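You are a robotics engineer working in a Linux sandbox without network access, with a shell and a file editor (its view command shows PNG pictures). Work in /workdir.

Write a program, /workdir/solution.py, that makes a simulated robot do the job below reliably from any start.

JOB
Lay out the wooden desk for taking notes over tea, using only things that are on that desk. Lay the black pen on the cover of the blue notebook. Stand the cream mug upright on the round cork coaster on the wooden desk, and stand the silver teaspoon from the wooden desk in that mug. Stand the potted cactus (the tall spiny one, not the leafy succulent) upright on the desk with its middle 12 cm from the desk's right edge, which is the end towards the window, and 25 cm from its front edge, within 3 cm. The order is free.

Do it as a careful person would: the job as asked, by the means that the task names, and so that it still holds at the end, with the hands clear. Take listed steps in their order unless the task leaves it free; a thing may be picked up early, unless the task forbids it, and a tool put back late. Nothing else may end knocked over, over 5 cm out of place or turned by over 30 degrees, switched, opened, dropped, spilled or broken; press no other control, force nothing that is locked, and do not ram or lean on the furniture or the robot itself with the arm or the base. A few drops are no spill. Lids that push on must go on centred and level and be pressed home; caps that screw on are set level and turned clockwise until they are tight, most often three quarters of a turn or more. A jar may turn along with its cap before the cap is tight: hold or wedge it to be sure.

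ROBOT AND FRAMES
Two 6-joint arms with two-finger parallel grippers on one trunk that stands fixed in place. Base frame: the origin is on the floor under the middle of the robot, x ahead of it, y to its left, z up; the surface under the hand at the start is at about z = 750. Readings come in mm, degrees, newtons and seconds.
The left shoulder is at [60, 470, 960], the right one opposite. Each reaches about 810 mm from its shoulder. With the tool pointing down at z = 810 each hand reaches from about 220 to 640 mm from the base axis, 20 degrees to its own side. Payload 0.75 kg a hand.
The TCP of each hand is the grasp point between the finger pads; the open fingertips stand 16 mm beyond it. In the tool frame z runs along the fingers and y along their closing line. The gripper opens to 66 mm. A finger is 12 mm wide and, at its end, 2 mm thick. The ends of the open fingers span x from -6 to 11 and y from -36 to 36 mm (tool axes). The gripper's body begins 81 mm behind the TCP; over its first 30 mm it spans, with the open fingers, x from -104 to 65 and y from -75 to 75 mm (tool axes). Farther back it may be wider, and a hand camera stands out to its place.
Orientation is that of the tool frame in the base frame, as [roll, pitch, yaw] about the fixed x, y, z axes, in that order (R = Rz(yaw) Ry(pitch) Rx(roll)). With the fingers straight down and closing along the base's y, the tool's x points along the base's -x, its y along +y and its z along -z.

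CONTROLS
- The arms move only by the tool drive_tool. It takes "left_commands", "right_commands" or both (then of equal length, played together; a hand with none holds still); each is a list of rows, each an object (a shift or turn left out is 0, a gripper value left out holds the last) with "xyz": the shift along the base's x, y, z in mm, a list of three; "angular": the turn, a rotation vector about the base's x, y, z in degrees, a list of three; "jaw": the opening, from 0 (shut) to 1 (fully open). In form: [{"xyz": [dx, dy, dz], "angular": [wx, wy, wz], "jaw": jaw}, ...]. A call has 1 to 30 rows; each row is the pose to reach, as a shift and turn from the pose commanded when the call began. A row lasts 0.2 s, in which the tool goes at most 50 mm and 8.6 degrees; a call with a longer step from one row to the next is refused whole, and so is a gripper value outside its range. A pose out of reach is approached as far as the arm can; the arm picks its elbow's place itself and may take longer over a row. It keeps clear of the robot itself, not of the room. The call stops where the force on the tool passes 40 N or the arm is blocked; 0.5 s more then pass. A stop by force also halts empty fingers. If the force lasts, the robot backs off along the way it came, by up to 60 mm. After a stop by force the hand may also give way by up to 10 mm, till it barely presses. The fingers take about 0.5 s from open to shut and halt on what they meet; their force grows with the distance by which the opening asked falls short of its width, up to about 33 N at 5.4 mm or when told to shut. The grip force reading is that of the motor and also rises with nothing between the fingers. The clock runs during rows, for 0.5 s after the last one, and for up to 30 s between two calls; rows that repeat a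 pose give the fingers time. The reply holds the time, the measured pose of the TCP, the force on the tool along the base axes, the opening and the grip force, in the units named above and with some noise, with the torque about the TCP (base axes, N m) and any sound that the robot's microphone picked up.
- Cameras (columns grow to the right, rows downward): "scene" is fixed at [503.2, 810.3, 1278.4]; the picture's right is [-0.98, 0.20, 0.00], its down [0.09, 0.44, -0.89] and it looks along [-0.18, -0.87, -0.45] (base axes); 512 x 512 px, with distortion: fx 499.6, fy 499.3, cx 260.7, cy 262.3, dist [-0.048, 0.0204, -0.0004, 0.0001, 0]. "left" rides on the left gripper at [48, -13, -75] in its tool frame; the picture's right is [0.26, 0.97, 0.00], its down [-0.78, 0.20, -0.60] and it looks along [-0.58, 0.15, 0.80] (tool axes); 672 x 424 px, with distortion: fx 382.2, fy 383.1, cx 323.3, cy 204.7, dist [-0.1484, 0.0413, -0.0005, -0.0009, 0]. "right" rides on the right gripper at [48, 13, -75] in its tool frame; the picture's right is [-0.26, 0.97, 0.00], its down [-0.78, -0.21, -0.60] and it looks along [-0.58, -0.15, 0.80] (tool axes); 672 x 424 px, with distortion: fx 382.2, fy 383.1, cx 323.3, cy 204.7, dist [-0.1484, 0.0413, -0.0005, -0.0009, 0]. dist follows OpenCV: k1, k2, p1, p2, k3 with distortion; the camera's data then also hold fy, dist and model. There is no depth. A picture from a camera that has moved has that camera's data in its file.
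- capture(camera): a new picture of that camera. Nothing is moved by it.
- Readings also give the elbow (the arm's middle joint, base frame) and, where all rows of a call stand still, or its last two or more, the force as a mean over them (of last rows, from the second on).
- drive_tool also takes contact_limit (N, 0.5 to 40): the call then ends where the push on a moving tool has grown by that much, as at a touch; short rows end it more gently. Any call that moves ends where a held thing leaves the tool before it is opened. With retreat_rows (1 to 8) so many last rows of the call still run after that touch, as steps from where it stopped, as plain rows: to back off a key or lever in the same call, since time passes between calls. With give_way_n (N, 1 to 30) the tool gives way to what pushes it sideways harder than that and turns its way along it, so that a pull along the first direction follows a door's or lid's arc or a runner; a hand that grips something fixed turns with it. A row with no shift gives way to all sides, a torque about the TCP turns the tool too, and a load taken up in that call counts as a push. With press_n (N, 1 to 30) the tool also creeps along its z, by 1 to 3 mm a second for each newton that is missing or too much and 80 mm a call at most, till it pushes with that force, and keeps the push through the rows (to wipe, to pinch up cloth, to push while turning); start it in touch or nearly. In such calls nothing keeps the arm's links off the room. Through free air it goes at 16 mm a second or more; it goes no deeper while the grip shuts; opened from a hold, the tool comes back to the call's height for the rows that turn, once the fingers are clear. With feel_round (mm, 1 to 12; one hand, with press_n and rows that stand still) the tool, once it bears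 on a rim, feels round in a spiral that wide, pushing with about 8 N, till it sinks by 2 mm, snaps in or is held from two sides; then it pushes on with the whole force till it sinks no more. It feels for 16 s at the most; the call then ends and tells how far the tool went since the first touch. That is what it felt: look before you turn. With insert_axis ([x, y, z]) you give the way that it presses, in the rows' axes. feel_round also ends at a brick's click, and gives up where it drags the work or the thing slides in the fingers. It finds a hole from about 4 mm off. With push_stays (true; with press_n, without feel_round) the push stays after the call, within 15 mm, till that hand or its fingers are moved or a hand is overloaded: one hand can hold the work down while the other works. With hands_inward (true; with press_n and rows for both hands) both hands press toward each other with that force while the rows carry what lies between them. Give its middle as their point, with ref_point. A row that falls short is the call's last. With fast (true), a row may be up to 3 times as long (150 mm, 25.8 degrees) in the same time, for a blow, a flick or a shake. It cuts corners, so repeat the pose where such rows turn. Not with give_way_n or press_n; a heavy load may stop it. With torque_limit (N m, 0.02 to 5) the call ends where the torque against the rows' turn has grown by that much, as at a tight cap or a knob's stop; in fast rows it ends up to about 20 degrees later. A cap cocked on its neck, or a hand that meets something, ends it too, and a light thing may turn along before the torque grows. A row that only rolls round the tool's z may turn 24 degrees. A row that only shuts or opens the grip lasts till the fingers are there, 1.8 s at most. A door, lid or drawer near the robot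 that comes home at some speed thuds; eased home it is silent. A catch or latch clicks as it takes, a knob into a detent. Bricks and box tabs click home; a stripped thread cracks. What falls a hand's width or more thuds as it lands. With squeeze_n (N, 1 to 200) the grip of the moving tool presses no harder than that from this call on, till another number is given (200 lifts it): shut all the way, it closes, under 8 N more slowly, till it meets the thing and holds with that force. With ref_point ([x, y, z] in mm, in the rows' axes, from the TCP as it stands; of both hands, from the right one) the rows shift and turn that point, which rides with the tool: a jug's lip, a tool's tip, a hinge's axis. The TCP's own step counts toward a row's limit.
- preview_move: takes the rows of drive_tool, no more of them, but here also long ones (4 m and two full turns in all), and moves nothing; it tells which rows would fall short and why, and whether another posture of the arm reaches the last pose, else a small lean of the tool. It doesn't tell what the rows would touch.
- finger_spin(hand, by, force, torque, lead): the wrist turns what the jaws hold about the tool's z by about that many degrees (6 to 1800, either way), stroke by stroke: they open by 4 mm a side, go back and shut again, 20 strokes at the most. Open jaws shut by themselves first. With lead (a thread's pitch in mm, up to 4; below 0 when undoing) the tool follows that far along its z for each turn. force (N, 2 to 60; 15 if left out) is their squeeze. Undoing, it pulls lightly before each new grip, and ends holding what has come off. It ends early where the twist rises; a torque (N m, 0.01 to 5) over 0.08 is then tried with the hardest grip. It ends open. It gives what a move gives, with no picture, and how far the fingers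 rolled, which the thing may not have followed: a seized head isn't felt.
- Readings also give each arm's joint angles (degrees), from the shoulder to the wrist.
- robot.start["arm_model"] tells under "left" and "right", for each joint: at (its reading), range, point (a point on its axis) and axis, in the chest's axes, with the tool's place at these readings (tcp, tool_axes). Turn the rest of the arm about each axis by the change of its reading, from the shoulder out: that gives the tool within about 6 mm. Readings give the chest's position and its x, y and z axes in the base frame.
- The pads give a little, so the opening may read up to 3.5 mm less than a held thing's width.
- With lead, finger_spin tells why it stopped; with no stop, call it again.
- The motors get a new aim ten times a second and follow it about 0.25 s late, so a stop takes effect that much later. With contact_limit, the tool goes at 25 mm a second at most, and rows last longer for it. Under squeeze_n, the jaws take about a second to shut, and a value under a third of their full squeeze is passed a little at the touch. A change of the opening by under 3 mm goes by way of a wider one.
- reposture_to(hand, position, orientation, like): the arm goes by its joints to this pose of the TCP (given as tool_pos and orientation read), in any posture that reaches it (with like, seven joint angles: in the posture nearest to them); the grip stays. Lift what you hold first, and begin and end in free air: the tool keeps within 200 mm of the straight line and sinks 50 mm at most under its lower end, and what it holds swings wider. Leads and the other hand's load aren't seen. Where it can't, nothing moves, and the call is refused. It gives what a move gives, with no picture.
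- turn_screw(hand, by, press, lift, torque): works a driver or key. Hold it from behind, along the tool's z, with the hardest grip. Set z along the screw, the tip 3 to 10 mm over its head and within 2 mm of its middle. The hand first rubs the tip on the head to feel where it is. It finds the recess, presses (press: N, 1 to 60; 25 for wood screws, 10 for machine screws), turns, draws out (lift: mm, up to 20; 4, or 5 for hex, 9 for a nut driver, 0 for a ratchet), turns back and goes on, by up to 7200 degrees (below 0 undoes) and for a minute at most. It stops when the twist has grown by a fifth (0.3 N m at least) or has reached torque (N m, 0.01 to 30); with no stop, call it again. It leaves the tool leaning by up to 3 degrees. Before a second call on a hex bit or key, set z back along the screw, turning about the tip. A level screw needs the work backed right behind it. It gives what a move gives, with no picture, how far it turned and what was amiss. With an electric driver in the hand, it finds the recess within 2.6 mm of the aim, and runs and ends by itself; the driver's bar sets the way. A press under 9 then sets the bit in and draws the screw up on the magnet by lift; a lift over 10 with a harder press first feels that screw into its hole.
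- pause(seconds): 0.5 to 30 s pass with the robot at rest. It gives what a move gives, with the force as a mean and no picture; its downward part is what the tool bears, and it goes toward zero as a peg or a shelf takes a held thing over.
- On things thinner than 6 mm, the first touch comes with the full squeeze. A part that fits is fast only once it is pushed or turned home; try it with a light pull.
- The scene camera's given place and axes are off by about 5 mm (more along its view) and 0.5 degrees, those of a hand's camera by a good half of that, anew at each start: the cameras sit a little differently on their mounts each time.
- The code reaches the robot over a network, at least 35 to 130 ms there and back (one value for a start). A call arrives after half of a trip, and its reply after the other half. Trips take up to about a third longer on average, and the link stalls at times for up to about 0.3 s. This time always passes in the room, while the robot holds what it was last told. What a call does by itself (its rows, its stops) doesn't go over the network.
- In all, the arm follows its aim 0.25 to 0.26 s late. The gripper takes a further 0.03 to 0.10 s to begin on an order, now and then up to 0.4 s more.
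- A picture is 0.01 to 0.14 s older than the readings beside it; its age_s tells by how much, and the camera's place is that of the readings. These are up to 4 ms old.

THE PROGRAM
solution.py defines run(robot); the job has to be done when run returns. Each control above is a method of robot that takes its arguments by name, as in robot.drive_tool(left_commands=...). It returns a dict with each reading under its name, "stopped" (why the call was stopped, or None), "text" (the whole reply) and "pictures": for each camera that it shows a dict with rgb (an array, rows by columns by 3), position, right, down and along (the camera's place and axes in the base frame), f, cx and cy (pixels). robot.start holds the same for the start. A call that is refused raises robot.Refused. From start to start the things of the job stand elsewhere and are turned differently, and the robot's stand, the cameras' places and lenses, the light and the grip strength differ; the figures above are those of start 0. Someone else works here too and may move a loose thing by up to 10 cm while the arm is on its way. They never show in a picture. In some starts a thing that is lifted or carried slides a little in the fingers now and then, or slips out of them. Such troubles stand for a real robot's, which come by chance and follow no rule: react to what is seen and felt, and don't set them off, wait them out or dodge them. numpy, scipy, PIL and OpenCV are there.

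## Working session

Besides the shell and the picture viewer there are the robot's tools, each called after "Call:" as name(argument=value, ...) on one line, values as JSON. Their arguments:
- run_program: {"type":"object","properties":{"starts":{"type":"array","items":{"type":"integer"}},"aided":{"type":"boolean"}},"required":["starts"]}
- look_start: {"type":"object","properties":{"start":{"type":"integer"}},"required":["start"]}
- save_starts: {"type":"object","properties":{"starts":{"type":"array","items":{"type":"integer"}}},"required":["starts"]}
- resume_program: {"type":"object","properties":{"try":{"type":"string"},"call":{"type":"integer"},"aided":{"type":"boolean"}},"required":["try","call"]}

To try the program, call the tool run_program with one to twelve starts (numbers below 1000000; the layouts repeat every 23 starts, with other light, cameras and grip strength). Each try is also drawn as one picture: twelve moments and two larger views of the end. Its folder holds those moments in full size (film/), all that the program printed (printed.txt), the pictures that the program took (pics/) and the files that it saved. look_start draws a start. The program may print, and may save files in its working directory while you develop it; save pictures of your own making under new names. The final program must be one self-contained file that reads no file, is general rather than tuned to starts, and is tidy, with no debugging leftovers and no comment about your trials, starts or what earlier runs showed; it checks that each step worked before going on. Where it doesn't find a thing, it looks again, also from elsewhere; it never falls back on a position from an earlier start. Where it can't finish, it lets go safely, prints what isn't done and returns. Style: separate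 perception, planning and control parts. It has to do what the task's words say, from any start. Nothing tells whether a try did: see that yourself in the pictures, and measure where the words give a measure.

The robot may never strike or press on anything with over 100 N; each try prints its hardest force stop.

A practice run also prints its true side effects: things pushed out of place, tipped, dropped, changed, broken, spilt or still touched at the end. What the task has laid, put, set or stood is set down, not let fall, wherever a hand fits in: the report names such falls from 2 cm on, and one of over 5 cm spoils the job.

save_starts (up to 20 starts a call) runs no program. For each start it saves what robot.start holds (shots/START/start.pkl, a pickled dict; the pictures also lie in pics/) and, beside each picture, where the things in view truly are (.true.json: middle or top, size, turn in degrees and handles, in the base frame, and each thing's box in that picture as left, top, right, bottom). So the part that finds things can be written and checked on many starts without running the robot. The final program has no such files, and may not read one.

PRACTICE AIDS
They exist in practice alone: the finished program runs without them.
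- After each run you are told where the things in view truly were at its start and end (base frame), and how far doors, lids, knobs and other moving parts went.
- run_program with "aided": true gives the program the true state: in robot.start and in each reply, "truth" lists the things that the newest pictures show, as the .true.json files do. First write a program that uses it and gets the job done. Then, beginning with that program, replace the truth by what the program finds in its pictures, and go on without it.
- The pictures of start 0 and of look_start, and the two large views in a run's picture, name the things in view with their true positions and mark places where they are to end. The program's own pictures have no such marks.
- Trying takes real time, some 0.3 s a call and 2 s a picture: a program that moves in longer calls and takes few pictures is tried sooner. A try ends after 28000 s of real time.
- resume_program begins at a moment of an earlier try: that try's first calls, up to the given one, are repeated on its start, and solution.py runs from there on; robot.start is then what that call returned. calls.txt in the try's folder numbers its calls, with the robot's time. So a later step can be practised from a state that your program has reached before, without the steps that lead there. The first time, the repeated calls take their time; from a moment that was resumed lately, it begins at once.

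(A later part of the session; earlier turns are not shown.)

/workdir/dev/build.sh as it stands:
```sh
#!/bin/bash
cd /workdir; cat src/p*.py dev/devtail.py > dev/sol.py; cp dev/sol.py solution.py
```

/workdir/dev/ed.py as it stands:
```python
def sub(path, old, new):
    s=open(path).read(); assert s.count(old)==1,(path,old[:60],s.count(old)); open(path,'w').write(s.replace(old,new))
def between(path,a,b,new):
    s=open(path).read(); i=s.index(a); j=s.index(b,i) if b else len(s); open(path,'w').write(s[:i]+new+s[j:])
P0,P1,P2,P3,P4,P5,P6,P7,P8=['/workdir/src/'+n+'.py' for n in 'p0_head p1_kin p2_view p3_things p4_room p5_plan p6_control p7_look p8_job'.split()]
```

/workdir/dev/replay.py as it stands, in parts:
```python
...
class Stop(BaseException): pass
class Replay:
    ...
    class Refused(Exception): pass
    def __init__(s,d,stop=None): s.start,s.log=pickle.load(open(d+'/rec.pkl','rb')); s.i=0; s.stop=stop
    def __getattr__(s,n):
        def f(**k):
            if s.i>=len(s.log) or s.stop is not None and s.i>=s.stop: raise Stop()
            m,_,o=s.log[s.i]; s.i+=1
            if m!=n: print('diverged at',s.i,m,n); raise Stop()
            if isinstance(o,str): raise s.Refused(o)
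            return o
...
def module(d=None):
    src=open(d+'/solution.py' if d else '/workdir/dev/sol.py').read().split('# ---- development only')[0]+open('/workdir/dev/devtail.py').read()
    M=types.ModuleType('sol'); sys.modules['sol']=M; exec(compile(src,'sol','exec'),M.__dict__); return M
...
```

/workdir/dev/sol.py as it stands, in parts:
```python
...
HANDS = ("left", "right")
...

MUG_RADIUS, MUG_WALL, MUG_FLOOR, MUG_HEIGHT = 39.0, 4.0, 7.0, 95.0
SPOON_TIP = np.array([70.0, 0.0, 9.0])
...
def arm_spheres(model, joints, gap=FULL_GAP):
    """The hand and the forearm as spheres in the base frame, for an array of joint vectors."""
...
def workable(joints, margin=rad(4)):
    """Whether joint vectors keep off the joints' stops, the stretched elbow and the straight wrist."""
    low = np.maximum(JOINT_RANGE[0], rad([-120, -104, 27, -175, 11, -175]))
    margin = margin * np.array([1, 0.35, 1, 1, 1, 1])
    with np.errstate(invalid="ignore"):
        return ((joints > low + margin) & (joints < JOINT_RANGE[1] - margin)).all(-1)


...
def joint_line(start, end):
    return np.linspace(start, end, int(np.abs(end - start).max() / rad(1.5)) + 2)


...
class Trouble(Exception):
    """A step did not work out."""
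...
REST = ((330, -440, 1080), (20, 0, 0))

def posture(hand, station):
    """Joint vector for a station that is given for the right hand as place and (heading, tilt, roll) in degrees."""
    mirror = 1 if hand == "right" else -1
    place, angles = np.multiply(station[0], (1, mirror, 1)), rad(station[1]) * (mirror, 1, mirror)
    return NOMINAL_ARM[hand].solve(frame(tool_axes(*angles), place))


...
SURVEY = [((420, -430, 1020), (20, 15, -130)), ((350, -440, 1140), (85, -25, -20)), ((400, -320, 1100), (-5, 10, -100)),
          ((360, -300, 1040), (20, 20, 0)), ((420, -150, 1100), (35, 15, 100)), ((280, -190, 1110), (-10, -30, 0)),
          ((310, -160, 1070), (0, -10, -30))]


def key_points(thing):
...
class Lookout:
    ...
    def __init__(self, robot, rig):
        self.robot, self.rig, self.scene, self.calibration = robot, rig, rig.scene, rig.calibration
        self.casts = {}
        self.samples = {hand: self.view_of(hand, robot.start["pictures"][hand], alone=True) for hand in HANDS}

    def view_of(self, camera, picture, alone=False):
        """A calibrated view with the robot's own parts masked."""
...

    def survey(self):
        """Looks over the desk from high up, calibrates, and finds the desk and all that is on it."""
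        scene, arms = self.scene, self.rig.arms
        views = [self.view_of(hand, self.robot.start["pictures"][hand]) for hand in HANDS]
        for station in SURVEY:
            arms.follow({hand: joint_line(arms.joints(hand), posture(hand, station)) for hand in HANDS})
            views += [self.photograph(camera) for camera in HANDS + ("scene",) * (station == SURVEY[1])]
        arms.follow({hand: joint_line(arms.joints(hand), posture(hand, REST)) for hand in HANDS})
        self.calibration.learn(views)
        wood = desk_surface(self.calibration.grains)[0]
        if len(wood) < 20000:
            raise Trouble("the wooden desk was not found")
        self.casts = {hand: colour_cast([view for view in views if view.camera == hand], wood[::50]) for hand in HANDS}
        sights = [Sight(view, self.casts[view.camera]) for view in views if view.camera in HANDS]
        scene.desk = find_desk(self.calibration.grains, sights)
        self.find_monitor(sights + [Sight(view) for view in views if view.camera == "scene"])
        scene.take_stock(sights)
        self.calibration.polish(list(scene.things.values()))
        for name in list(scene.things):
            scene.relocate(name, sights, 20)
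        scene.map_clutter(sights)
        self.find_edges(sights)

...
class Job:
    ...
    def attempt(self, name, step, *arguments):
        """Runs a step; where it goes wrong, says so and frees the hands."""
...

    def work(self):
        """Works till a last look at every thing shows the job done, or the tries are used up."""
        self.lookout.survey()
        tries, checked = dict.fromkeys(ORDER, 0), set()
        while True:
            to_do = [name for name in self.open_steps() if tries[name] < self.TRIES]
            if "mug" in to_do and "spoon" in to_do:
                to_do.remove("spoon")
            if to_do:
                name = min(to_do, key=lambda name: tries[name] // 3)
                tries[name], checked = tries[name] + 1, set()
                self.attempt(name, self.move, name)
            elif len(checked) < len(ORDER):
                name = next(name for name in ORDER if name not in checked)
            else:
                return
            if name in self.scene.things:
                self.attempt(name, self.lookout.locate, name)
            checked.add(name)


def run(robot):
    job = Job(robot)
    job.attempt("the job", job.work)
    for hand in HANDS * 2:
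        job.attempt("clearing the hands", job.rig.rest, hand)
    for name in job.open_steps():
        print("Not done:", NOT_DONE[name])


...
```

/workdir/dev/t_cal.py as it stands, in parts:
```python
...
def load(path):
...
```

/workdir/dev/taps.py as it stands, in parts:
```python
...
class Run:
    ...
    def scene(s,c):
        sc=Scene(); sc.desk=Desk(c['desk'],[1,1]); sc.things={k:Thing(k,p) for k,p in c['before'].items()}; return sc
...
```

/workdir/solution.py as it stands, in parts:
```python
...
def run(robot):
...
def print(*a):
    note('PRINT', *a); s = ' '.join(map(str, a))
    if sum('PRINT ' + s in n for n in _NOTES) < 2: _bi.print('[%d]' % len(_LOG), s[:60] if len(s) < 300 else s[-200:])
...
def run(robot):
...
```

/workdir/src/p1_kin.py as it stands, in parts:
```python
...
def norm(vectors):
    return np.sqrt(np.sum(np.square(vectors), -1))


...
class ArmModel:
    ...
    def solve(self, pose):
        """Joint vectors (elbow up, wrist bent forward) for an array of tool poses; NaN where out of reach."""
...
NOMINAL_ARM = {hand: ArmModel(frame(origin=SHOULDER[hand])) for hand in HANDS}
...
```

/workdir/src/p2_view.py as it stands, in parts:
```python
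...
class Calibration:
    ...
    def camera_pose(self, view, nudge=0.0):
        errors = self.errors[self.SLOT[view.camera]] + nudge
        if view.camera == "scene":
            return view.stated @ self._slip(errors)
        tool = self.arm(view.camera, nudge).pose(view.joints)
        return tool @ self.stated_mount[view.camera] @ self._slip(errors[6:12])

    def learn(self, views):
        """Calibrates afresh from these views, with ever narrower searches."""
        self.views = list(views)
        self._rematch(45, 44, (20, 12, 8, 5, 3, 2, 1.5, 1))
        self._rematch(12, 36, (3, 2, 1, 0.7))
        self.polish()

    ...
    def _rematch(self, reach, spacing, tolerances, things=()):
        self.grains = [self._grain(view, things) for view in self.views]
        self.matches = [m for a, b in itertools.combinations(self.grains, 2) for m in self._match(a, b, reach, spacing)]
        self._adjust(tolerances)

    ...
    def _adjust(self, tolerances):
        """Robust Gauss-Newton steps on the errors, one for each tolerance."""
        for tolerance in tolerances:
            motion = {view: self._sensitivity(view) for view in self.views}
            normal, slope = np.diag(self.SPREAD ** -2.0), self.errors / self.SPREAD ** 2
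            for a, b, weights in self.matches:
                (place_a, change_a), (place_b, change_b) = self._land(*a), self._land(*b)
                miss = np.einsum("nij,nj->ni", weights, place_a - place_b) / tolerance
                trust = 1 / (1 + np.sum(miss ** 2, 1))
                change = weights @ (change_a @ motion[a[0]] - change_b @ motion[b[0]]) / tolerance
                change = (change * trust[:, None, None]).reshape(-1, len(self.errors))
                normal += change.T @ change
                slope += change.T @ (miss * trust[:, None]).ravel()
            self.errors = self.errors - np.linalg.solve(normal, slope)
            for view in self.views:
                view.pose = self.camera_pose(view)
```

```bash
cd /workdir && cat > dev/final.py <<'EOF'
# builds the final program: src parts without the development notes
import ast, glob, sys, builtins, re
src=''.join(open(f).read() for f in sorted(glob.glob('/workdir/src/p*.py')))
lines=src.split('\n'); drop=set()
for n in ast.walk(ast.parse(src)):
    if isinstance(n,ast.Expr) and isinstance(n.value,ast.Call) and getattr(n.value.func,'id','')=='note':
        drop|=set(range(n.lineno-1,n.end_lineno))
out='\n'.join(l for i,l in enumerate(lines) if i not in drop).rstrip('\n')+'\n'
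out=re.sub(r'\n+(# =+\n# [A-Z])',r'\n\n\n\1',out)
tree=ast.parse(out)
loads={n.id for n in ast.walk(tree) if isinstance(n,ast.Name) and isinstance(n.ctx,ast.Load)}
attrs={n.attr for n in ast.walk(tree) if isinstance(n,ast.Attribute) and isinstance(n.ctx,ast.Load)}
stores={n.id for n in ast.walk(tree) if isinstance(n,ast.Name) and not isinstance(n.ctx,ast.Load)}|{n.name for n in ast.walk(tree) if isinstance(n,(ast.FunctionDef,ast.ClassDef,ast.ExceptHandler)) and n.name}|{n.arg for n in ast.walk(tree) if isinstance(n,ast.arg)}|{(n.asname or n.name) for n in ast.walk(tree) if isinstance(n,ast.alias)}
print('undefined',loads-stores-set(dir(builtins)))
print('unused',stores-loads-attrs)
print('unused attrs',{n.attr for n in ast.walk(tree) if isinstance(n,ast.Attribute) and isinstance(n.ctx,ast.Store)}-attrs)
for f in ast.walk(tree):
    if isinstance(f,ast.FunctionDef):
        l={n.id for n in ast.walk(f) if isinstance(n,ast.Name) and isinstance(n.ctx,ast.Load)}
        s={n.id for n in ast.walk(f) if isinstance(n,ast.Name) and isinstance(n.ctx,ast.Store)}|{n.arg for n in ast.walk(f) if isinstance(n,ast.arg)}
        if s-l-{'_','self'}: print('unused in',f.name,s-l-{'_','self'})
print('lines',out.count('\n'),'longest',max(map(len,out.split('\n'))))
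open('/workdir/dev/final_sol.py','w').write(out)
if 'install' in sys.argv: open('/workdir/solution.py','w').write(out)
EOF
python3 dev/final.py
cat > dev/same.py <<'EOF'
# does the final build send the same commands as a recorded run?
import sys,pickle,types,numpy as np
sys.path.insert(0,'/workdir/dev')
from replay import Stop
def flat(k):
    if isinstance(k,dict): return [x for key in sorted(k) for x in flat(k[key])]
    if isinstance(k,list): return [x for v in k for x in flat(v)]
    return [len(k) if isinstance(k,str) else k]
class R:
    class Refused(Exception): pass
    def __init__(s,d): s.start,s.log=pickle.load(open(d+'/rec.pkl','rb')); s.i=0; s.worst=0
    def __getattr__(s,n):
        def f(**k):
            if s.i>=len(s.log): print('past end'); raise Stop()
            m,k0,o=s.log[s.i]; s.i+=1
            a,b=flat(k),flat(k0)
            if m!=n or len(a)!=len(b): print('diverged at',s.i,m,n); raise Stop()
            s.worst=max(s.worst,np.abs(np.subtract(a,b)).max())
            if isinstance(o,str): raise s.Refused(o)
            return {k:v for k,v in o.items() if k!='truth'}
        return f
for d in sys.argv[1:]:
    M=types.ModuleType('f'); exec(compile(open('/workdir/dev/final_sol.py').read(),'f','exec'),M.__dict__)
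    r=R(d); r.start.pop('truth',None)
    try: M.run(r)
    except Stop: pass
    print(d,r.i,len(r.log),r.worst)
EOF
(python3 dev/same.py runs/019_start149 & python3 dev/same.py runs/019_start153; wait)
```

```text
undefined set()
unused {'__init__', 'MUG_WALL', '_', 'flags', 'run'}
unused attrs set()
unused in viewpoints {'flags'}
lines 2189 longest 120
mug: it has slid in the fingers
runs/019_start149 181 181 0
pen: things have been moved
runs/019_start153 160 160 0
```

```bash
cd /workdir && cat > dev/e_survey.py <<'EOF'
import sys; sys.path.insert(0,'/workdir/dev')
from ed import *
sub(P3,'MUG_RADIUS, MUG_WALL, MUG_FLOOR, MUG_HEIGHT = 39.0, 4.0, 7.0, 95.0','MUG_RADIUS, MUG_FLOOR, MUG_HEIGHT = 39.0, 7.0, 95.0')
sub(P2,'''        self.views = list(views)
        self._rematch(45''','''        self.views = list(views)
        self._assume(np.zeros(len(self.SPREAD)))
        self._rematch(45''')
sub(P2,'''            self.errors = self.errors - np.linalg.solve(normal, slope)
            for view in self.views:
                view.pose = self.camera_pose(view)
''','''            self._assume(self.errors - np.linalg.solve(normal, slope))

    def _assume(self, errors):
        self.errors = errors
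        for view in self.views:
            view.pose = self.camera_pose(view)
''')
sub(P6,'''def posture(hand, station):
''','''def posture(hand, station, shift=(0, 0, 0)):
''')
sub(P6,'np.multiply(station[0], (1, mirror, 1))','np.add(station[0], shift) * (1, mirror, 1)')
sub(P7,'''          ((310, -160, 1070), (0, -10, -30))]
''','''          ((310, -160, 1070), (0, -10, -30))]
SURVEY_SHIFTS = ((0, 0, 0), (-15, -40, 0), (-20, -15, 25))
''')
sub(P7,'''        self.samples = {hand: self.view_of(hand, robot.start["pictures"][hand], alone=True) for hand in HANDS}
''','''        self.samples = {hand: self.view_of(hand, robot.start["pictures"][hand], alone=True) for hand in HANDS}
        self.first_views = [self.view_of(hand, robot.start["pictures"][hand]) for hand in HANDS]
''')
sub(P7,'''    def survey(self):
''','''    def survey(self, shift):
''')
sub(P7,'''        scene, arms = self.scene, self.rig.arms
        views = [self.view_of(hand, self.robot.start["pictures"][hand]) for hand in HANDS]
''','''        scene, arms, views = self.scene, self.rig.arms, list(self.first_views)
''')
sub(P7,'posture(hand, station)) for hand in HANDS})','posture(hand, station, shift)) for hand in HANDS})')
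sub(P8,'''    def work(self):
        """Works till a last look at every thing shows the job done, or the tries are used up."""
        self.lookout.survey()
''','''    def clear_hands(self):
        for hand in HANDS * 2:
            self.attempt("clearing the hands", self.rig.rest, hand)

    def explore(self):
        """Surveys the desk, and where that fails, again from elsewhere."""
        for shift in SURVEY_SHIFTS:
            self.attempt("the survey", self.lookout.survey, shift)
            if self.scene.clutter is not None:
                return
            self.clear_hands()
        raise Trouble("the desk could not be made out")

    def work(self):
        """Works till a last look at every thing shows the job done, or the tries are used up."""
        self.explore()
''')
sub(P8,'''    for hand in HANDS * 2:
        job.attempt("clearing the hands", job.rig.rest, hand)
''','''    job.clear_hands()
''')
EOF
python3 dev/e_survey.py && dev/build.sh && python3 dev/final.py && python3 - <<'EOF'
import sys; sys.path.insert(0,'/workdir/dev')
from final_sol import *
for sh in SURVEY_SHIFTS:
    q={h:[posture(h,REST)]+[posture(h,s,sh) for s in SURVEY]+[posture(h,REST)] for h in HANDS}
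    print(sh, workable(np.array(q['right'])), np.degrees(np.array(q['right'])[:,[2,4]]).round().T.tolist())
    P={h:np.vstack([joint_line(a,b) for a,b in zip(q[h],q[h][1:])]) for h in HANDS}
    S={h:arm_spheres(NOMINAL_ARM[h],P[h]) for h in HANDS}
    d=norm(S['left'][:,:,None,:3]-S['right'][:,None,:,:3])-S['left'][:,:,None,3]-S['right'][:,None,:,3]
    s=S['right']; print('  between',d.min().round(),'lowest',(s[...,2]-s[...,3]).min().round(),'max x',(s[...,0]+s[...,3]).max().round())
EOF
python3 dev/same.py runs/019_start143
```

```text
undefined set()
unused {'flags', '_', 'run', '__init__'}
unused attrs set()
unused in viewpoints {'flags'}
lines 2206 longest 120
(0, 0, 0) [ True  True  True  True  True  True  True  True  True] [[104.0, 108.0, 86.0, 87.0, 112.0, 63.0, 71.0, 73.0, 104.0], [93.0, 66.0, 111.0, 88.0, 63.0, 86.0, 116.0, 102.0, 93.0]]
  between 167.0 lowest 997.0 max x 478.0
(-15, -40, 0) [ True  True  True  True  True  True  True  True  True] [[104.0, 111.0, 91.0, 93.0, 118.0, 75.0, 81.0, 83.0, 104.0], [93.0, 66.0, 108.0, 87.0, 64.0, 83.0, 115.0, 99.0, 93.0]]
  between 247.0 lowest 997.0 max x 463.0
(-20, -15, 25) [ True  True  True  True  True  True  True  True  True] [[104.0, 108.0, 85.0, 86.0, 112.0, 65.0, 73.0, 74.0, 104.0], [93.0, 70.0, 114.0, 92.0, 69.0, 89.0, 119.0, 105.0, 93.0]]
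  between 197.0 lowest 1022.0 max x 460.0
mug: things have been moved
runs/019_start143 171 171 0
```

```bash
cd /workdir && python3 dev/final.py install && grep -n "note\|truth\|open(" solution.py | head
```

```text
undefined set()
unused {'run', 'flags', '__init__', '_'}
unused attrs set()
unused in viewpoints {'flags'}
lines 2206 longest 120
1:"""Lays out the desk: pen on the notebook, mug on the coaster, teaspoon in the mug, cactus in its place.
458:    "notebook": [block("blue", (-75, -105, 10), (77, 105, NOTEBOOK_HEIGHT))],
467:YAWS = {"notebook": rad(np.arange(0, 180, 5)), "pen": rad(np.arange(0, 180, 4)), "spoon": rad(np.arange(0, 360, 4))}
941:    def on_notebook(self, places):
942:        pose = self.things["notebook"].pose
948:        if "notebook" in self.things and name != "notebook" and self.on_notebook(place):
950:        if coaster and name not in ("coaster", "notebook") and norm((place - coaster.place)[:2]) < 50:
962:        """Takes note of where a thing is; a spoon that stands in the mug goes along with the mug."""
970:        others = [thing for other, thing in self.things.items() if other not in (name, "notebook", "coaster")]
978:        if name in THIN and "notebook" in self.things:
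```

Call:
run_program(starts=[230,231,232,234,236,237,239])

```text
start 230: the program ran to its end; ended at 299 s after 158 calls; force stops 0; side effects: none; picture: runs/020_start230/film.png
truly, at the start (base frame, mm): potted cactus middle [656.0, -153.0, 811.0], turned 117.0 degrees; desk window end top [370.0, -130.0, 750.0], turned -90.0 degrees; pen middle [334.0, -8.0, 755.0], turned -121.0 degrees; notebook middle [352.0, 212.0, 756.0], turned 26.0 degrees; mug middle [554.0, 120.0, 797.0], turned -6.0 degrees; coaster top [480.0, -23.0, 756.0], turned 160.0 degrees; teaspoon middle [305.0, -199.0, 757.0], turned 152.0 degrees; coaster middle [480.0, -23.0, 753.0], turned 160.0 degrees
truly, at the end (base frame, mm): potted cactus middle [470.0, -212.0, 811.0], turned 86.0 degrees; desk window end top [370.0, -130.0, 750.0], turned -90.0 degrees; pen middle [355.0, 212.0, 768.0], turned -65.0 degrees; notebook middle [352.0, 212.0, 756.0], turned 26.0 degrees; mug middle [498.0, -29.0, 803.0], turned -4.0 degrees; coaster top [480.0, -23.0, 756.0], turned 160.0 degrees; teaspoon middle [498.0, -21.0, 825.0], turned -160.0 degrees
truly, parts that move: main mouse button slides from 0 (shut) to 1 (open) mm: -0 at the start, -0 to -0 on the way, -0 at the end; scroll wheel turns from 0 (shut) to 360 (open) degrees: -0 at the start, -0 to -0 on the way, -0 at the end; menu mouse button slides from 0 (shut) to 1 (open) mm: -0 at the start, -0 to -0 on the way, -0 at the end; night mode button slides from 0 (shut) to 1 (open) mm: -0 at the start, -0 to -0 on the way, -0 at the end; monitor power button slides from 0 (shut) to 1 (open) mm: -0 at the start, -0 to -0 on the way, -0 at the end; monitor screen turns from 0 (shut) to 20 (open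) degrees: -0.1 at the start, -0.1 to -0.1 on the way, -0.1 at the end; monitor neck turns from 0 (shut) to -30 (open) degrees: 0 at the start, 0 to 0 on the way, 0 at the end

start 231: the program ran to its end; ended at 311 s after 158 calls; force stops 0; side effects: none; picture: runs/020_start231/film.png
truly, at the start (base frame, mm): potted cactus middle [723.0, -232.0, 811.0], turned -112.0 degrees; desk window end top [270.0, -80.0, 750.0], turned -90.0 degrees; pen middle [271.0, 84.0, 755.0], turned -59.0 degrees; notebook middle [352.0, 311.0, 756.0], turned -30.0 degrees; mug middle [438.0, 104.0, 797.0], turned 98.0 degrees; coaster top [390.0, -20.0, 756.0], turned -90.0 degrees; teaspoon middle [225.0, -155.0, 757.0], turned -104.0 degrees; coaster middle [390.0, -20.0, 753.0], turned -90.0 degrees
truly, at the end (base frame, mm): potted cactus middle [367.0, -166.0, 811.0], turned -127.0 degrees; desk window end top [270.0, -80.0, 750.0], turned -90.0 degrees; pen middle [354.0, 308.0, 768.0], turned 58.0 degrees; notebook middle [352.0, 311.0, 756.0], turned -30.0 degrees; mug middle [410.0, -21.0, 803.0], turned 6.0 degrees; coaster top [391.0, -21.0, 756.0], turned -90.0 degrees; teaspoon middle [410.0, -24.0, 825.0], turned -178.0 degrees; mouse battery cover middle [568.0, 398.0, 778.0], turned -102.0 degrees; computer mouse middle [591.0, 393.0, 764.0], turned -102.0 degrees; menu mouse button middle [617.0, 372.0, 777.0], slid to -0.0 (shut 0.0, open 1.0); mouse mat middle [601.0, 401.0, 751.0], turned -99.0 degrees
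truly, parts that move: main mouse button slides from 0 (shut) to 1 (open) mm: -0 at the start, -0 to -0 on the way, -0 at the end; menu mouse button slides from 0 (shut) to 1 (open) mm: -0 at the start, -0 to -0 on the way, -0 at the end; scroll wheel turns from 0 (shut) to 360 (open) degrees: -0 at the start, -0 to -0 on the way, -0 at the end; down arrow key slides from 0 (shut) to 1 (open) mm: -0 at the start, -0 to -0 on the way, -0 at the end; left arrow key slides from 0 (shut) to 1 (open) mm: -0 at the start, -0 to -0 on the way, -0 at the end; home key slides from 0 (shut) to 1 (open) mm: -0 at the start, -0 to -0 on the way, -0 at the end; monitor screen turns from 0 (shut) to 20 (open) degrees: -0.1 at the start, -0.1 to -0.1 on the way, -0.1 at the end; touchpad slides from 0 (shut) to 1 (open) mm: -0 at the start, -0 to -0 on the way, -0 at the end

start 232: the program ran to its end; ended at 322 s after 165 calls; force stops 0; side effects: none; picture: runs/020_start232/film.png
truly, at the start (base frame, mm): potted cactus middle [706.0, -323.0, 811.0], turned 41.0 degrees; desk window end top [320.0, -180.0, 750.0], turned -90.0 degrees; pen middle [310.0, -7.0, 755.0], turned -27.0 degrees; notebook middle [437.0, 169.0, 756.0], turned 178.0 degrees; mug middle [563.0, -71.0, 797.0], turned 38.0 degrees; coaster top [440.0, -120.0, 756.0], turned -90.0 degrees; teaspoon middle [255.0, -126.0, 757.0], turned -130.0 degrees; coaster middle [440.0, -120.0, 753.0], turned -90.0 degrees
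truly, at the end (base frame, mm): potted cactus middle [426.0, -261.0, 811.0], turned 117.0 degrees; desk window end top [320.0, -180.0, 750.0], turned -90.0 degrees; pen middle [436.0, 167.0, 768.0], turned -92.0 degrees; notebook middle [437.0, 169.0, 756.0], turned 178.0 degrees; mug middle [458.0, -123.0, 803.0], turned -16.0 degrees; coaster top [441.0, -120.0, 756.0], turned -90.0 degrees; teaspoon middle [458.0, -126.0, 825.0], turned 146.0 degrees; mouse battery cover middle [618.0, 298.0, 778.0], turned -102.0 degrees
truly, parts that move: main mouse button slides from 0 (shut) to 1 (open) mm: -0 at the start, -0 to -0 on the way, -0 at the end; scroll wheel turns from 0 (shut) to 360 (open) degrees: -0 at the start, -0 to -0 on the way, -0 at the end; menu mouse button slides from 0 (shut) to 1 (open) mm: -0 at the start, -0 to -0 on the way, -0 at the end; touchpad slides from 0 (shut) to 1 (open) mm: -0 at the start, -0 to -0 on the way, -0 at the end; letter m key slides from 0 (shut) to 1 (open) mm: -0 at the start, -0 to -0 on the way, -0 at the end; space bar slides from 0 (shut) to 1 (open) mm: -0 at the start, -0 to -0 on the way, -0 at the end; night mode button slides from 0 (shut) to 1 (open) mm: -0 at the start, -0 to -0 on the way, -0 at the end; monitor power button slides from 0 (shut) to 1 (open) mm: -0 at the start, -0 to -0 on the way, -0 at the end
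spoon: it has been moved

start 234: the program ran to its end; ended at 325 s after 158 calls; force stops 0; side effects: none; picture: runs/020_start234/film.png
truly, at the start (base frame, mm): potted cactus middle [572.0, -268.0, 811.0], turned -82.0 degrees; desk window end top [320.0, -130.0, 750.0], turned -90.0 degrees; pen middle [304.0, 8.0, 755.0], turned 179.0 degrees; notebook middle [416.0, 270.0, 756.0], turned -22.0 degrees; mug middle [565.0, -20.0, 797.0], turned -147.0 degrees; coaster top [320.0, -62.0, 756.0], turned -179.0 degrees; teaspoon middle [312.0, -279.0, 757.0], turned 99.0 degrees; coaster middle [320.0, -62.0, 753.0], turned -179.0 degrees; night mode button middle [675.0, -89.0, 888.0], slid to -0.0 (shut 0.0, open 1.0); monitor power button middle [675.0, -89.0, 865.0], slid to -0.0 (shut 0.0, open 1.0)
truly, at the end (base frame, mm): potted cactus middle [425.0, -214.0, 811.0], turned -37.0 degrees; desk window end top [320.0, -130.0, 750.0], turned -90.0 degrees; pen middle [408.0, 258.0, 767.0], turned -109.0 degrees; notebook middle [416.0, 270.0, 756.0], turned -22.0 degrees; mug middle [312.0, -83.0, 803.0], turned -126.0 degrees; teaspoon middle [317.0, -52.0, 824.0], turned -76.0 degrees; mouse battery cover middle [618.0, 348.0, 778.0], turned -102.0 degrees
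truly, parts that move: night mode button slides from 0 (shut) to 1 (open) mm: -0 at the start, -0 to -0 on the way, -0 at the end; monitor power button slides from 0 (shut) to 1 (open) mm: -0 at the start, -0 to -0 on the way, -0 at the end; main mouse button slides from 0 (shut) to 1 (open) mm: -0 at the start, -0 to -0 on the way, -0 at the end; scroll wheel turns from 0 (shut) to 360 (open) degrees: -0 at the start, -0 to -0 on the way, -0 at the end; menu mouse button slides from 0 (shut) to 1 (open) mm: -0 at the start, -0 to -0 on the way, -0 at the end; second shift key slides from 0 (shut) to 1 (open) mm: -0 at the start, -0 to -0 on the way, -0 at the end; enter key slides from 0 (shut) to 1 (open) mm: -0 at the start, -0 to -0 on the way, -0 at the end; touchpad slides from 0 (shut) to 1 (open) mm: -0 at the start, -0 to -0 on the way, -0 at the end

start 236: the program ran to its end; ended at 361 s after 173 calls; force stops 0; side effects: none; picture: runs/020_start236/film.png
truly, at the start (base frame, mm): potted cactus middle [626.0, -146.0, 811.0], turned -85.0 degrees; desk window end top [320.0, -30.0, 750.0], turned -90.0 degrees; pen middle [280.0, 9.0, 755.0], turned -76.0 degrees; notebook middle [390.0, 282.0, 756.0], turned -97.0 degrees; mug middle [598.0, 105.0, 797.0], turned -155.0 degrees; coaster top [440.0, 30.0, 756.0], turned -90.0 degrees; teaspoon middle [227.0, -36.0, 757.0], turned -88.0 degrees; coaster middle [440.0, 30.0, 753.0], turned -90.0 degrees; night mode button middle [675.0, 11.0, 888.0], slid to -0.0 (shut 0.0, open 1.0); monitor power button middle [675.0, 11.0, 865.0], slid to -0.0 (shut 0.0, open 1.0)
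truly, at the end (base frame, mm): potted cactus middle [422.0, -113.0, 811.0], turned -40.0 degrees; desk window end top [320.0, -30.0, 750.0], turned -90.0 degrees; pen middle [392.0, 279.0, 768.0], turned -8.0 degrees; notebook middle [390.0, 282.0, 756.0], turned -97.0 degrees; mug middle [429.0, 40.0, 803.0], turned 135.0 degrees; coaster top [440.0, 30.0, 756.0], turned -90.0 degrees; teaspoon middle [446.0, 38.0, 821.0], turned -83.0 degrees; mouse battery cover middle [618.0, 448.0, 778.0], turned -102.0 degrees; computer mouse middle [641.0, 443.0, 764.0], turned -102.0 degrees
truly, parts that move: night mode button slides from 0 (shut) to 1 (open) mm: -0 at the start, -0 to -0 on the way, -0 at the end; monitor power button slides from 0 (shut) to 1 (open) mm: -0 at the start, -0 to -0 on the way, -0 at the end; menu mouse button slides from 0 (shut) to 1 (open) mm: -0 at the start, -0 to -0 on the way, -0 at the end; scroll wheel turns from 0 (shut) to 360 (open) degrees: -0 at the start, -0 to -0 on the way, -0 at the end; main mouse button slides from 0 (shut) to 1 (open) mm: -0 at the start, -0 to -0 on the way, -0 at the end; monitor screen turns from 0 (shut) to 20 (open) degrees: -0.1 at the start, -0.1 to -0.1 on the way, -0.1 at the end; monitor neck turns from 0 (shut) to -30 (open) degrees: 0 at the start, 0 to 0 on the way, 0 at the end
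spoon: it has been moved

start 237: the program ran to its end; ended at 433 s after 198 calls; force stops 0; side effects: none; picture: runs/020_start237/film.png
truly, at the start (base frame, mm): potted cactus middle [500.0, -242.0, 811.0], turned -136.0 degrees; desk window end top [270.0, -180.0, 750.0], turned -90.0 degrees; pen middle [234.0, -23.0, 755.0], turned 133.0 degrees; notebook middle [316.0, 207.0, 756.0], turned -93.0 degrees; mug middle [562.0, -121.0, 797.0], turned 39.0 degrees; coaster top [390.0, -120.0, 756.0], turned -90.0 degrees; teaspoon middle [218.0, -235.0, 757.0], turned 48.0 degrees; coaster middle [390.0, -120.0, 753.0], turned -90.0 degrees; mouse battery cover middle [568.0, 298.0, 778.0], turned -102.0 degrees; monitor screen middle [763.0, 69.0, 970.0], turned to -0.1 degrees (shut 0.0, open 20.0); menu mouse button middle [617.0, 272.0, 777.0], slid to -0.0 (shut 0.0, open 1.0); computer mouse middle [591.0, 293.0, 764.0], turned -102.0 degrees; mouse mat middle [601.0, 301.0, 751.0], turned -99.0 degrees
truly, at the end (base frame, mm): potted cactus middle [371.0, -260.0, 811.0], turned -105.0 degrees; desk window end top [270.0, -180.0, 750.0], turned -90.0 degrees; pen middle [315.0, 212.0, 768.0], turned 178.0 degrees; notebook middle [317.0, 212.0, 756.0], turned -93.0 degrees; mug middle [385.0, -102.0, 803.0], turned 110.0 degrees; coaster top [390.0, -120.0, 756.0], turned -90.0 degrees; teaspoon middle [381.0, -110.0, 822.0], turned -79.0 degrees; mouse battery cover middle [568.0, 298.0, 778.0], turned -102.0 degrees; computer mouse middle [591.0, 293.0, 764.0], turned -102.0 degrees; mouse mat middle [601.0, 301.0, 751.0], turned -99.0 degrees; menu mouse button middle [617.0, 272.0, 777.0], slid to -0.0 (shut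 0.0, open 1.0)
truly, parts that move: monitor screen turns from 0 (shut) to 20 (open) degrees: -0.1 at the start, -0.1 to -0.1 on the way, -0.1 at the end; menu mouse button slides from 0 (shut) to 1 (open) mm: -0 at the start, -0 to -0 on the way, -0 at the end; second shift key slides from 0 (shut) to 1 (open) mm: -0 at the start, -0 to -0 on the way, -0 at the end; enter key slides from 0 (shut) to 1 (open) mm: -0 at the start, -0 to -0 on the way, -0 at the end; touchpad slides from 0 (shut) to 1 (open) mm: -0 at the start, -0 to -0 on the way, -0 at the end; apostrophe key slides from 0 (shut) to 1 (open) mm: -0 at the start, -0 to -0 on the way, -0 at the end; backslash key slides from 0 (shut) to 1 (open) mm: -0 at the start, -0 to -0 on the way, -0 at the end; main mouse button slides from 0 (shut) to 1 (open) mm: -0 at the start, -0 to -0 on the way, -0 at the end

start 239: the program ran to its end; ended at 319 s after 163 calls; force stops 0; side effects: none; picture: runs/020_start239/film.png
truly, at the start (base frame, mm): potted cactus middle [545.0, -506.0, 811.0], turned 72.0 degrees; desk window end top [276.0, -247.0, 750.0], turned -135.0 degrees; pen middle [351.0, -88.0, 755.0], turned -175.0 degrees; notebook middle [525.0, -37.0, 756.0], turned -134.0 degrees; mug middle [641.0, -259.0, 797.0], turned -77.0 degrees; coaster top [458.0, -236.0, 756.0], turned -44.0 degrees; teaspoon middle [290.0, -226.0, 757.0], turned 76.0 degrees; night mode button middle [556.0, -469.0, 888.0], slid to -0.0 (shut 0.0, open 1.0); monitor power button middle [556.0, -469.0, 865.0], slid to -0.0 (shut 0.0, open 1.0); coaster middle [458.0, -236.0, 753.0], turned -44.0 degrees
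truly, at the end (base frame, mm): potted cactus middle [283.0, -379.0, 811.0], turned 135.0 degrees; desk window end top [276.0, -247.0, 750.0], turned -135.0 degrees; pen middle [494.0, -54.0, 768.0], turned 136.0 degrees; notebook middle [525.0, -37.0, 756.0], turned -134.0 degrees; mug middle [446.0, -249.0, 803.0], turned -125.0 degrees; coaster top [459.0, -236.0, 756.0], turned -44.0 degrees; teaspoon middle [473.0, -243.0, 825.0], turned 152.0 degrees; night mode button middle [556.0, -469.0, 888.0], slid to -0.0 (shut 0.0, open 1.0); monitor power button middle [556.0, -469.0, 865.0], slid to -0.0 (shut 0.0, open 1.0); coaster middle [459.0, -236.0, 753.0], turned -44.0 degrees
truly, parts that move: night mode button slides from 0 (shut) to 1 (open) mm: -0 at the start, -0 to -0 on the way, -0 at the end; monitor power button slides from 0 (shut) to 1 (open) mm: -0 at the start, -0 to -0 on the way, -0 at the end; monitor screen turns from 0 (shut) to 20 (open) degrees: -0.1 at the start, -0.1 to -0.1 on the way, -0.1 at the end; monitor neck turns from 0 (shut) to -30 (open) degrees: 0 at the start, 0 to 0 on the way, 0 at the end; menu mouse button slides from 0 (shut) to 1 (open) mm: -0 at the start, -0 to -0 on the way, -0 at the end; main mouse button slides from 0 (shut) to 1 (open) mm: -0 at the start, -0 to -0 on the way, -0 at the end; scroll wheel turns from 0 (shut) to 360 (open) degrees: -0 at the start, -0 to -0 on the way, -0 at the end
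```

View /workdir/runs/020_start237/film.png

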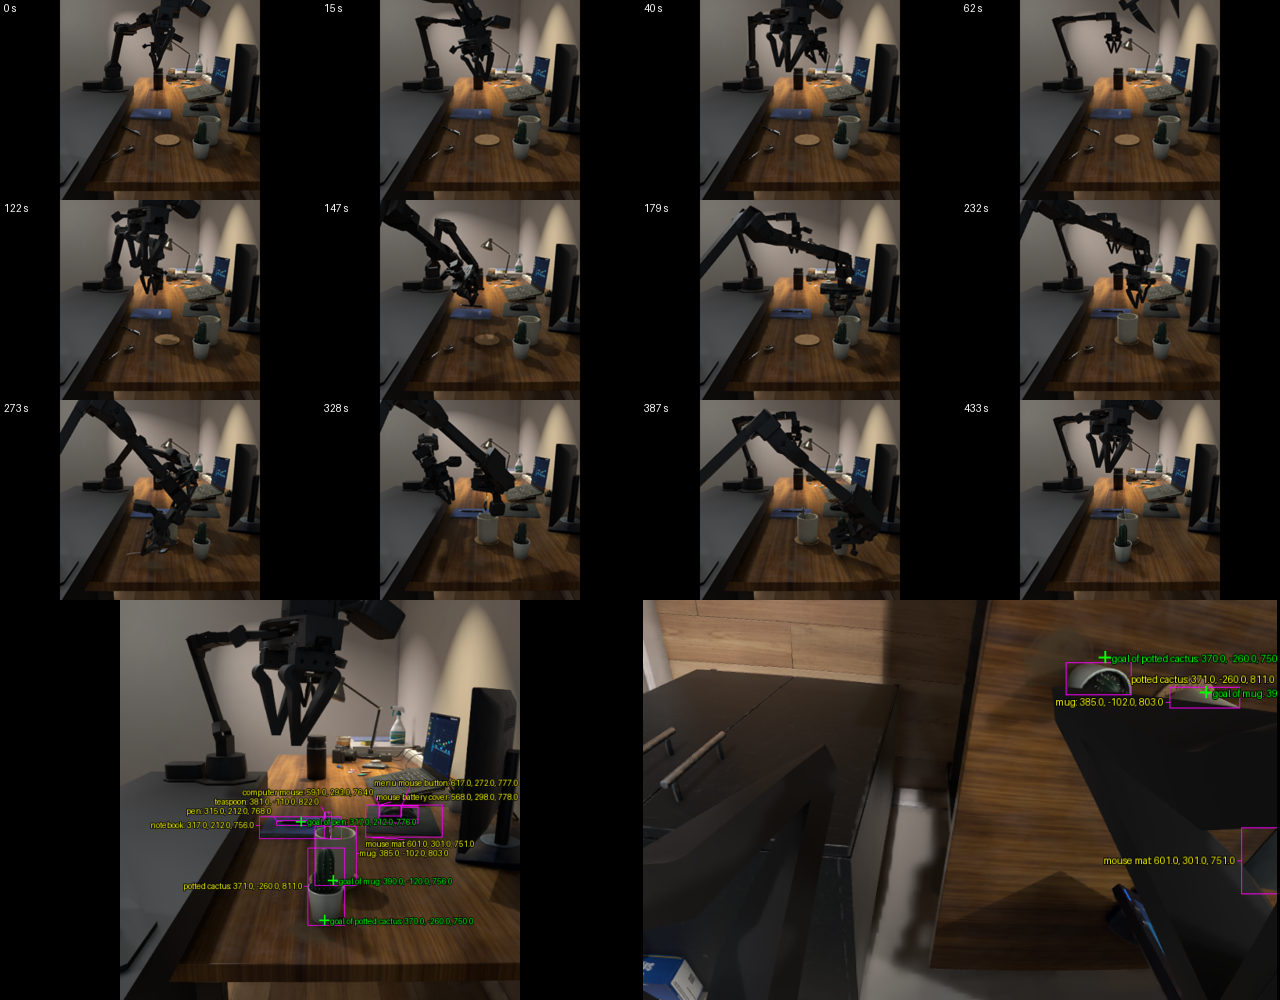

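```bash
cd /workdir && ls runs/020_start237 runs/020_start237/film && cat runs/020_start237/printed.txt && head -5 runs/020_start237/calls.txt && ls runs/020_start237/pics | head -8; python3 -c "
from PIL import Image; print(Image.open('runs/020_start237/film.png').size)"
```

```text
runs/020_start237:
calls.txt
film
film.png
pics
printed.txt
solution.py

runs/020_start237/film:
00_0s.png
01_15s.png
02_40s.png
03_62s.png
04_122s.png
05_147s.png
06_179s.png
07_232s.png
08_273s.png
09_328s.png
10_387s.png
11_433s.png
1 6.2 s drive_tool
2 6.4 s capture
3 6.5 s capture
4 9.2 s drive_tool
5 9.3 s capture
000_left.json
000_left.png
000_right.json
000_right.png
000_scene.json
000_scene.png
003_left.json
003_left.png
(1280, 1000)
```

```bash
cd /workdir && dev/build.sh && df -h /workdir | tail -1
```

```text
/dev/vda        252G  7.5G   74G  10% /
```

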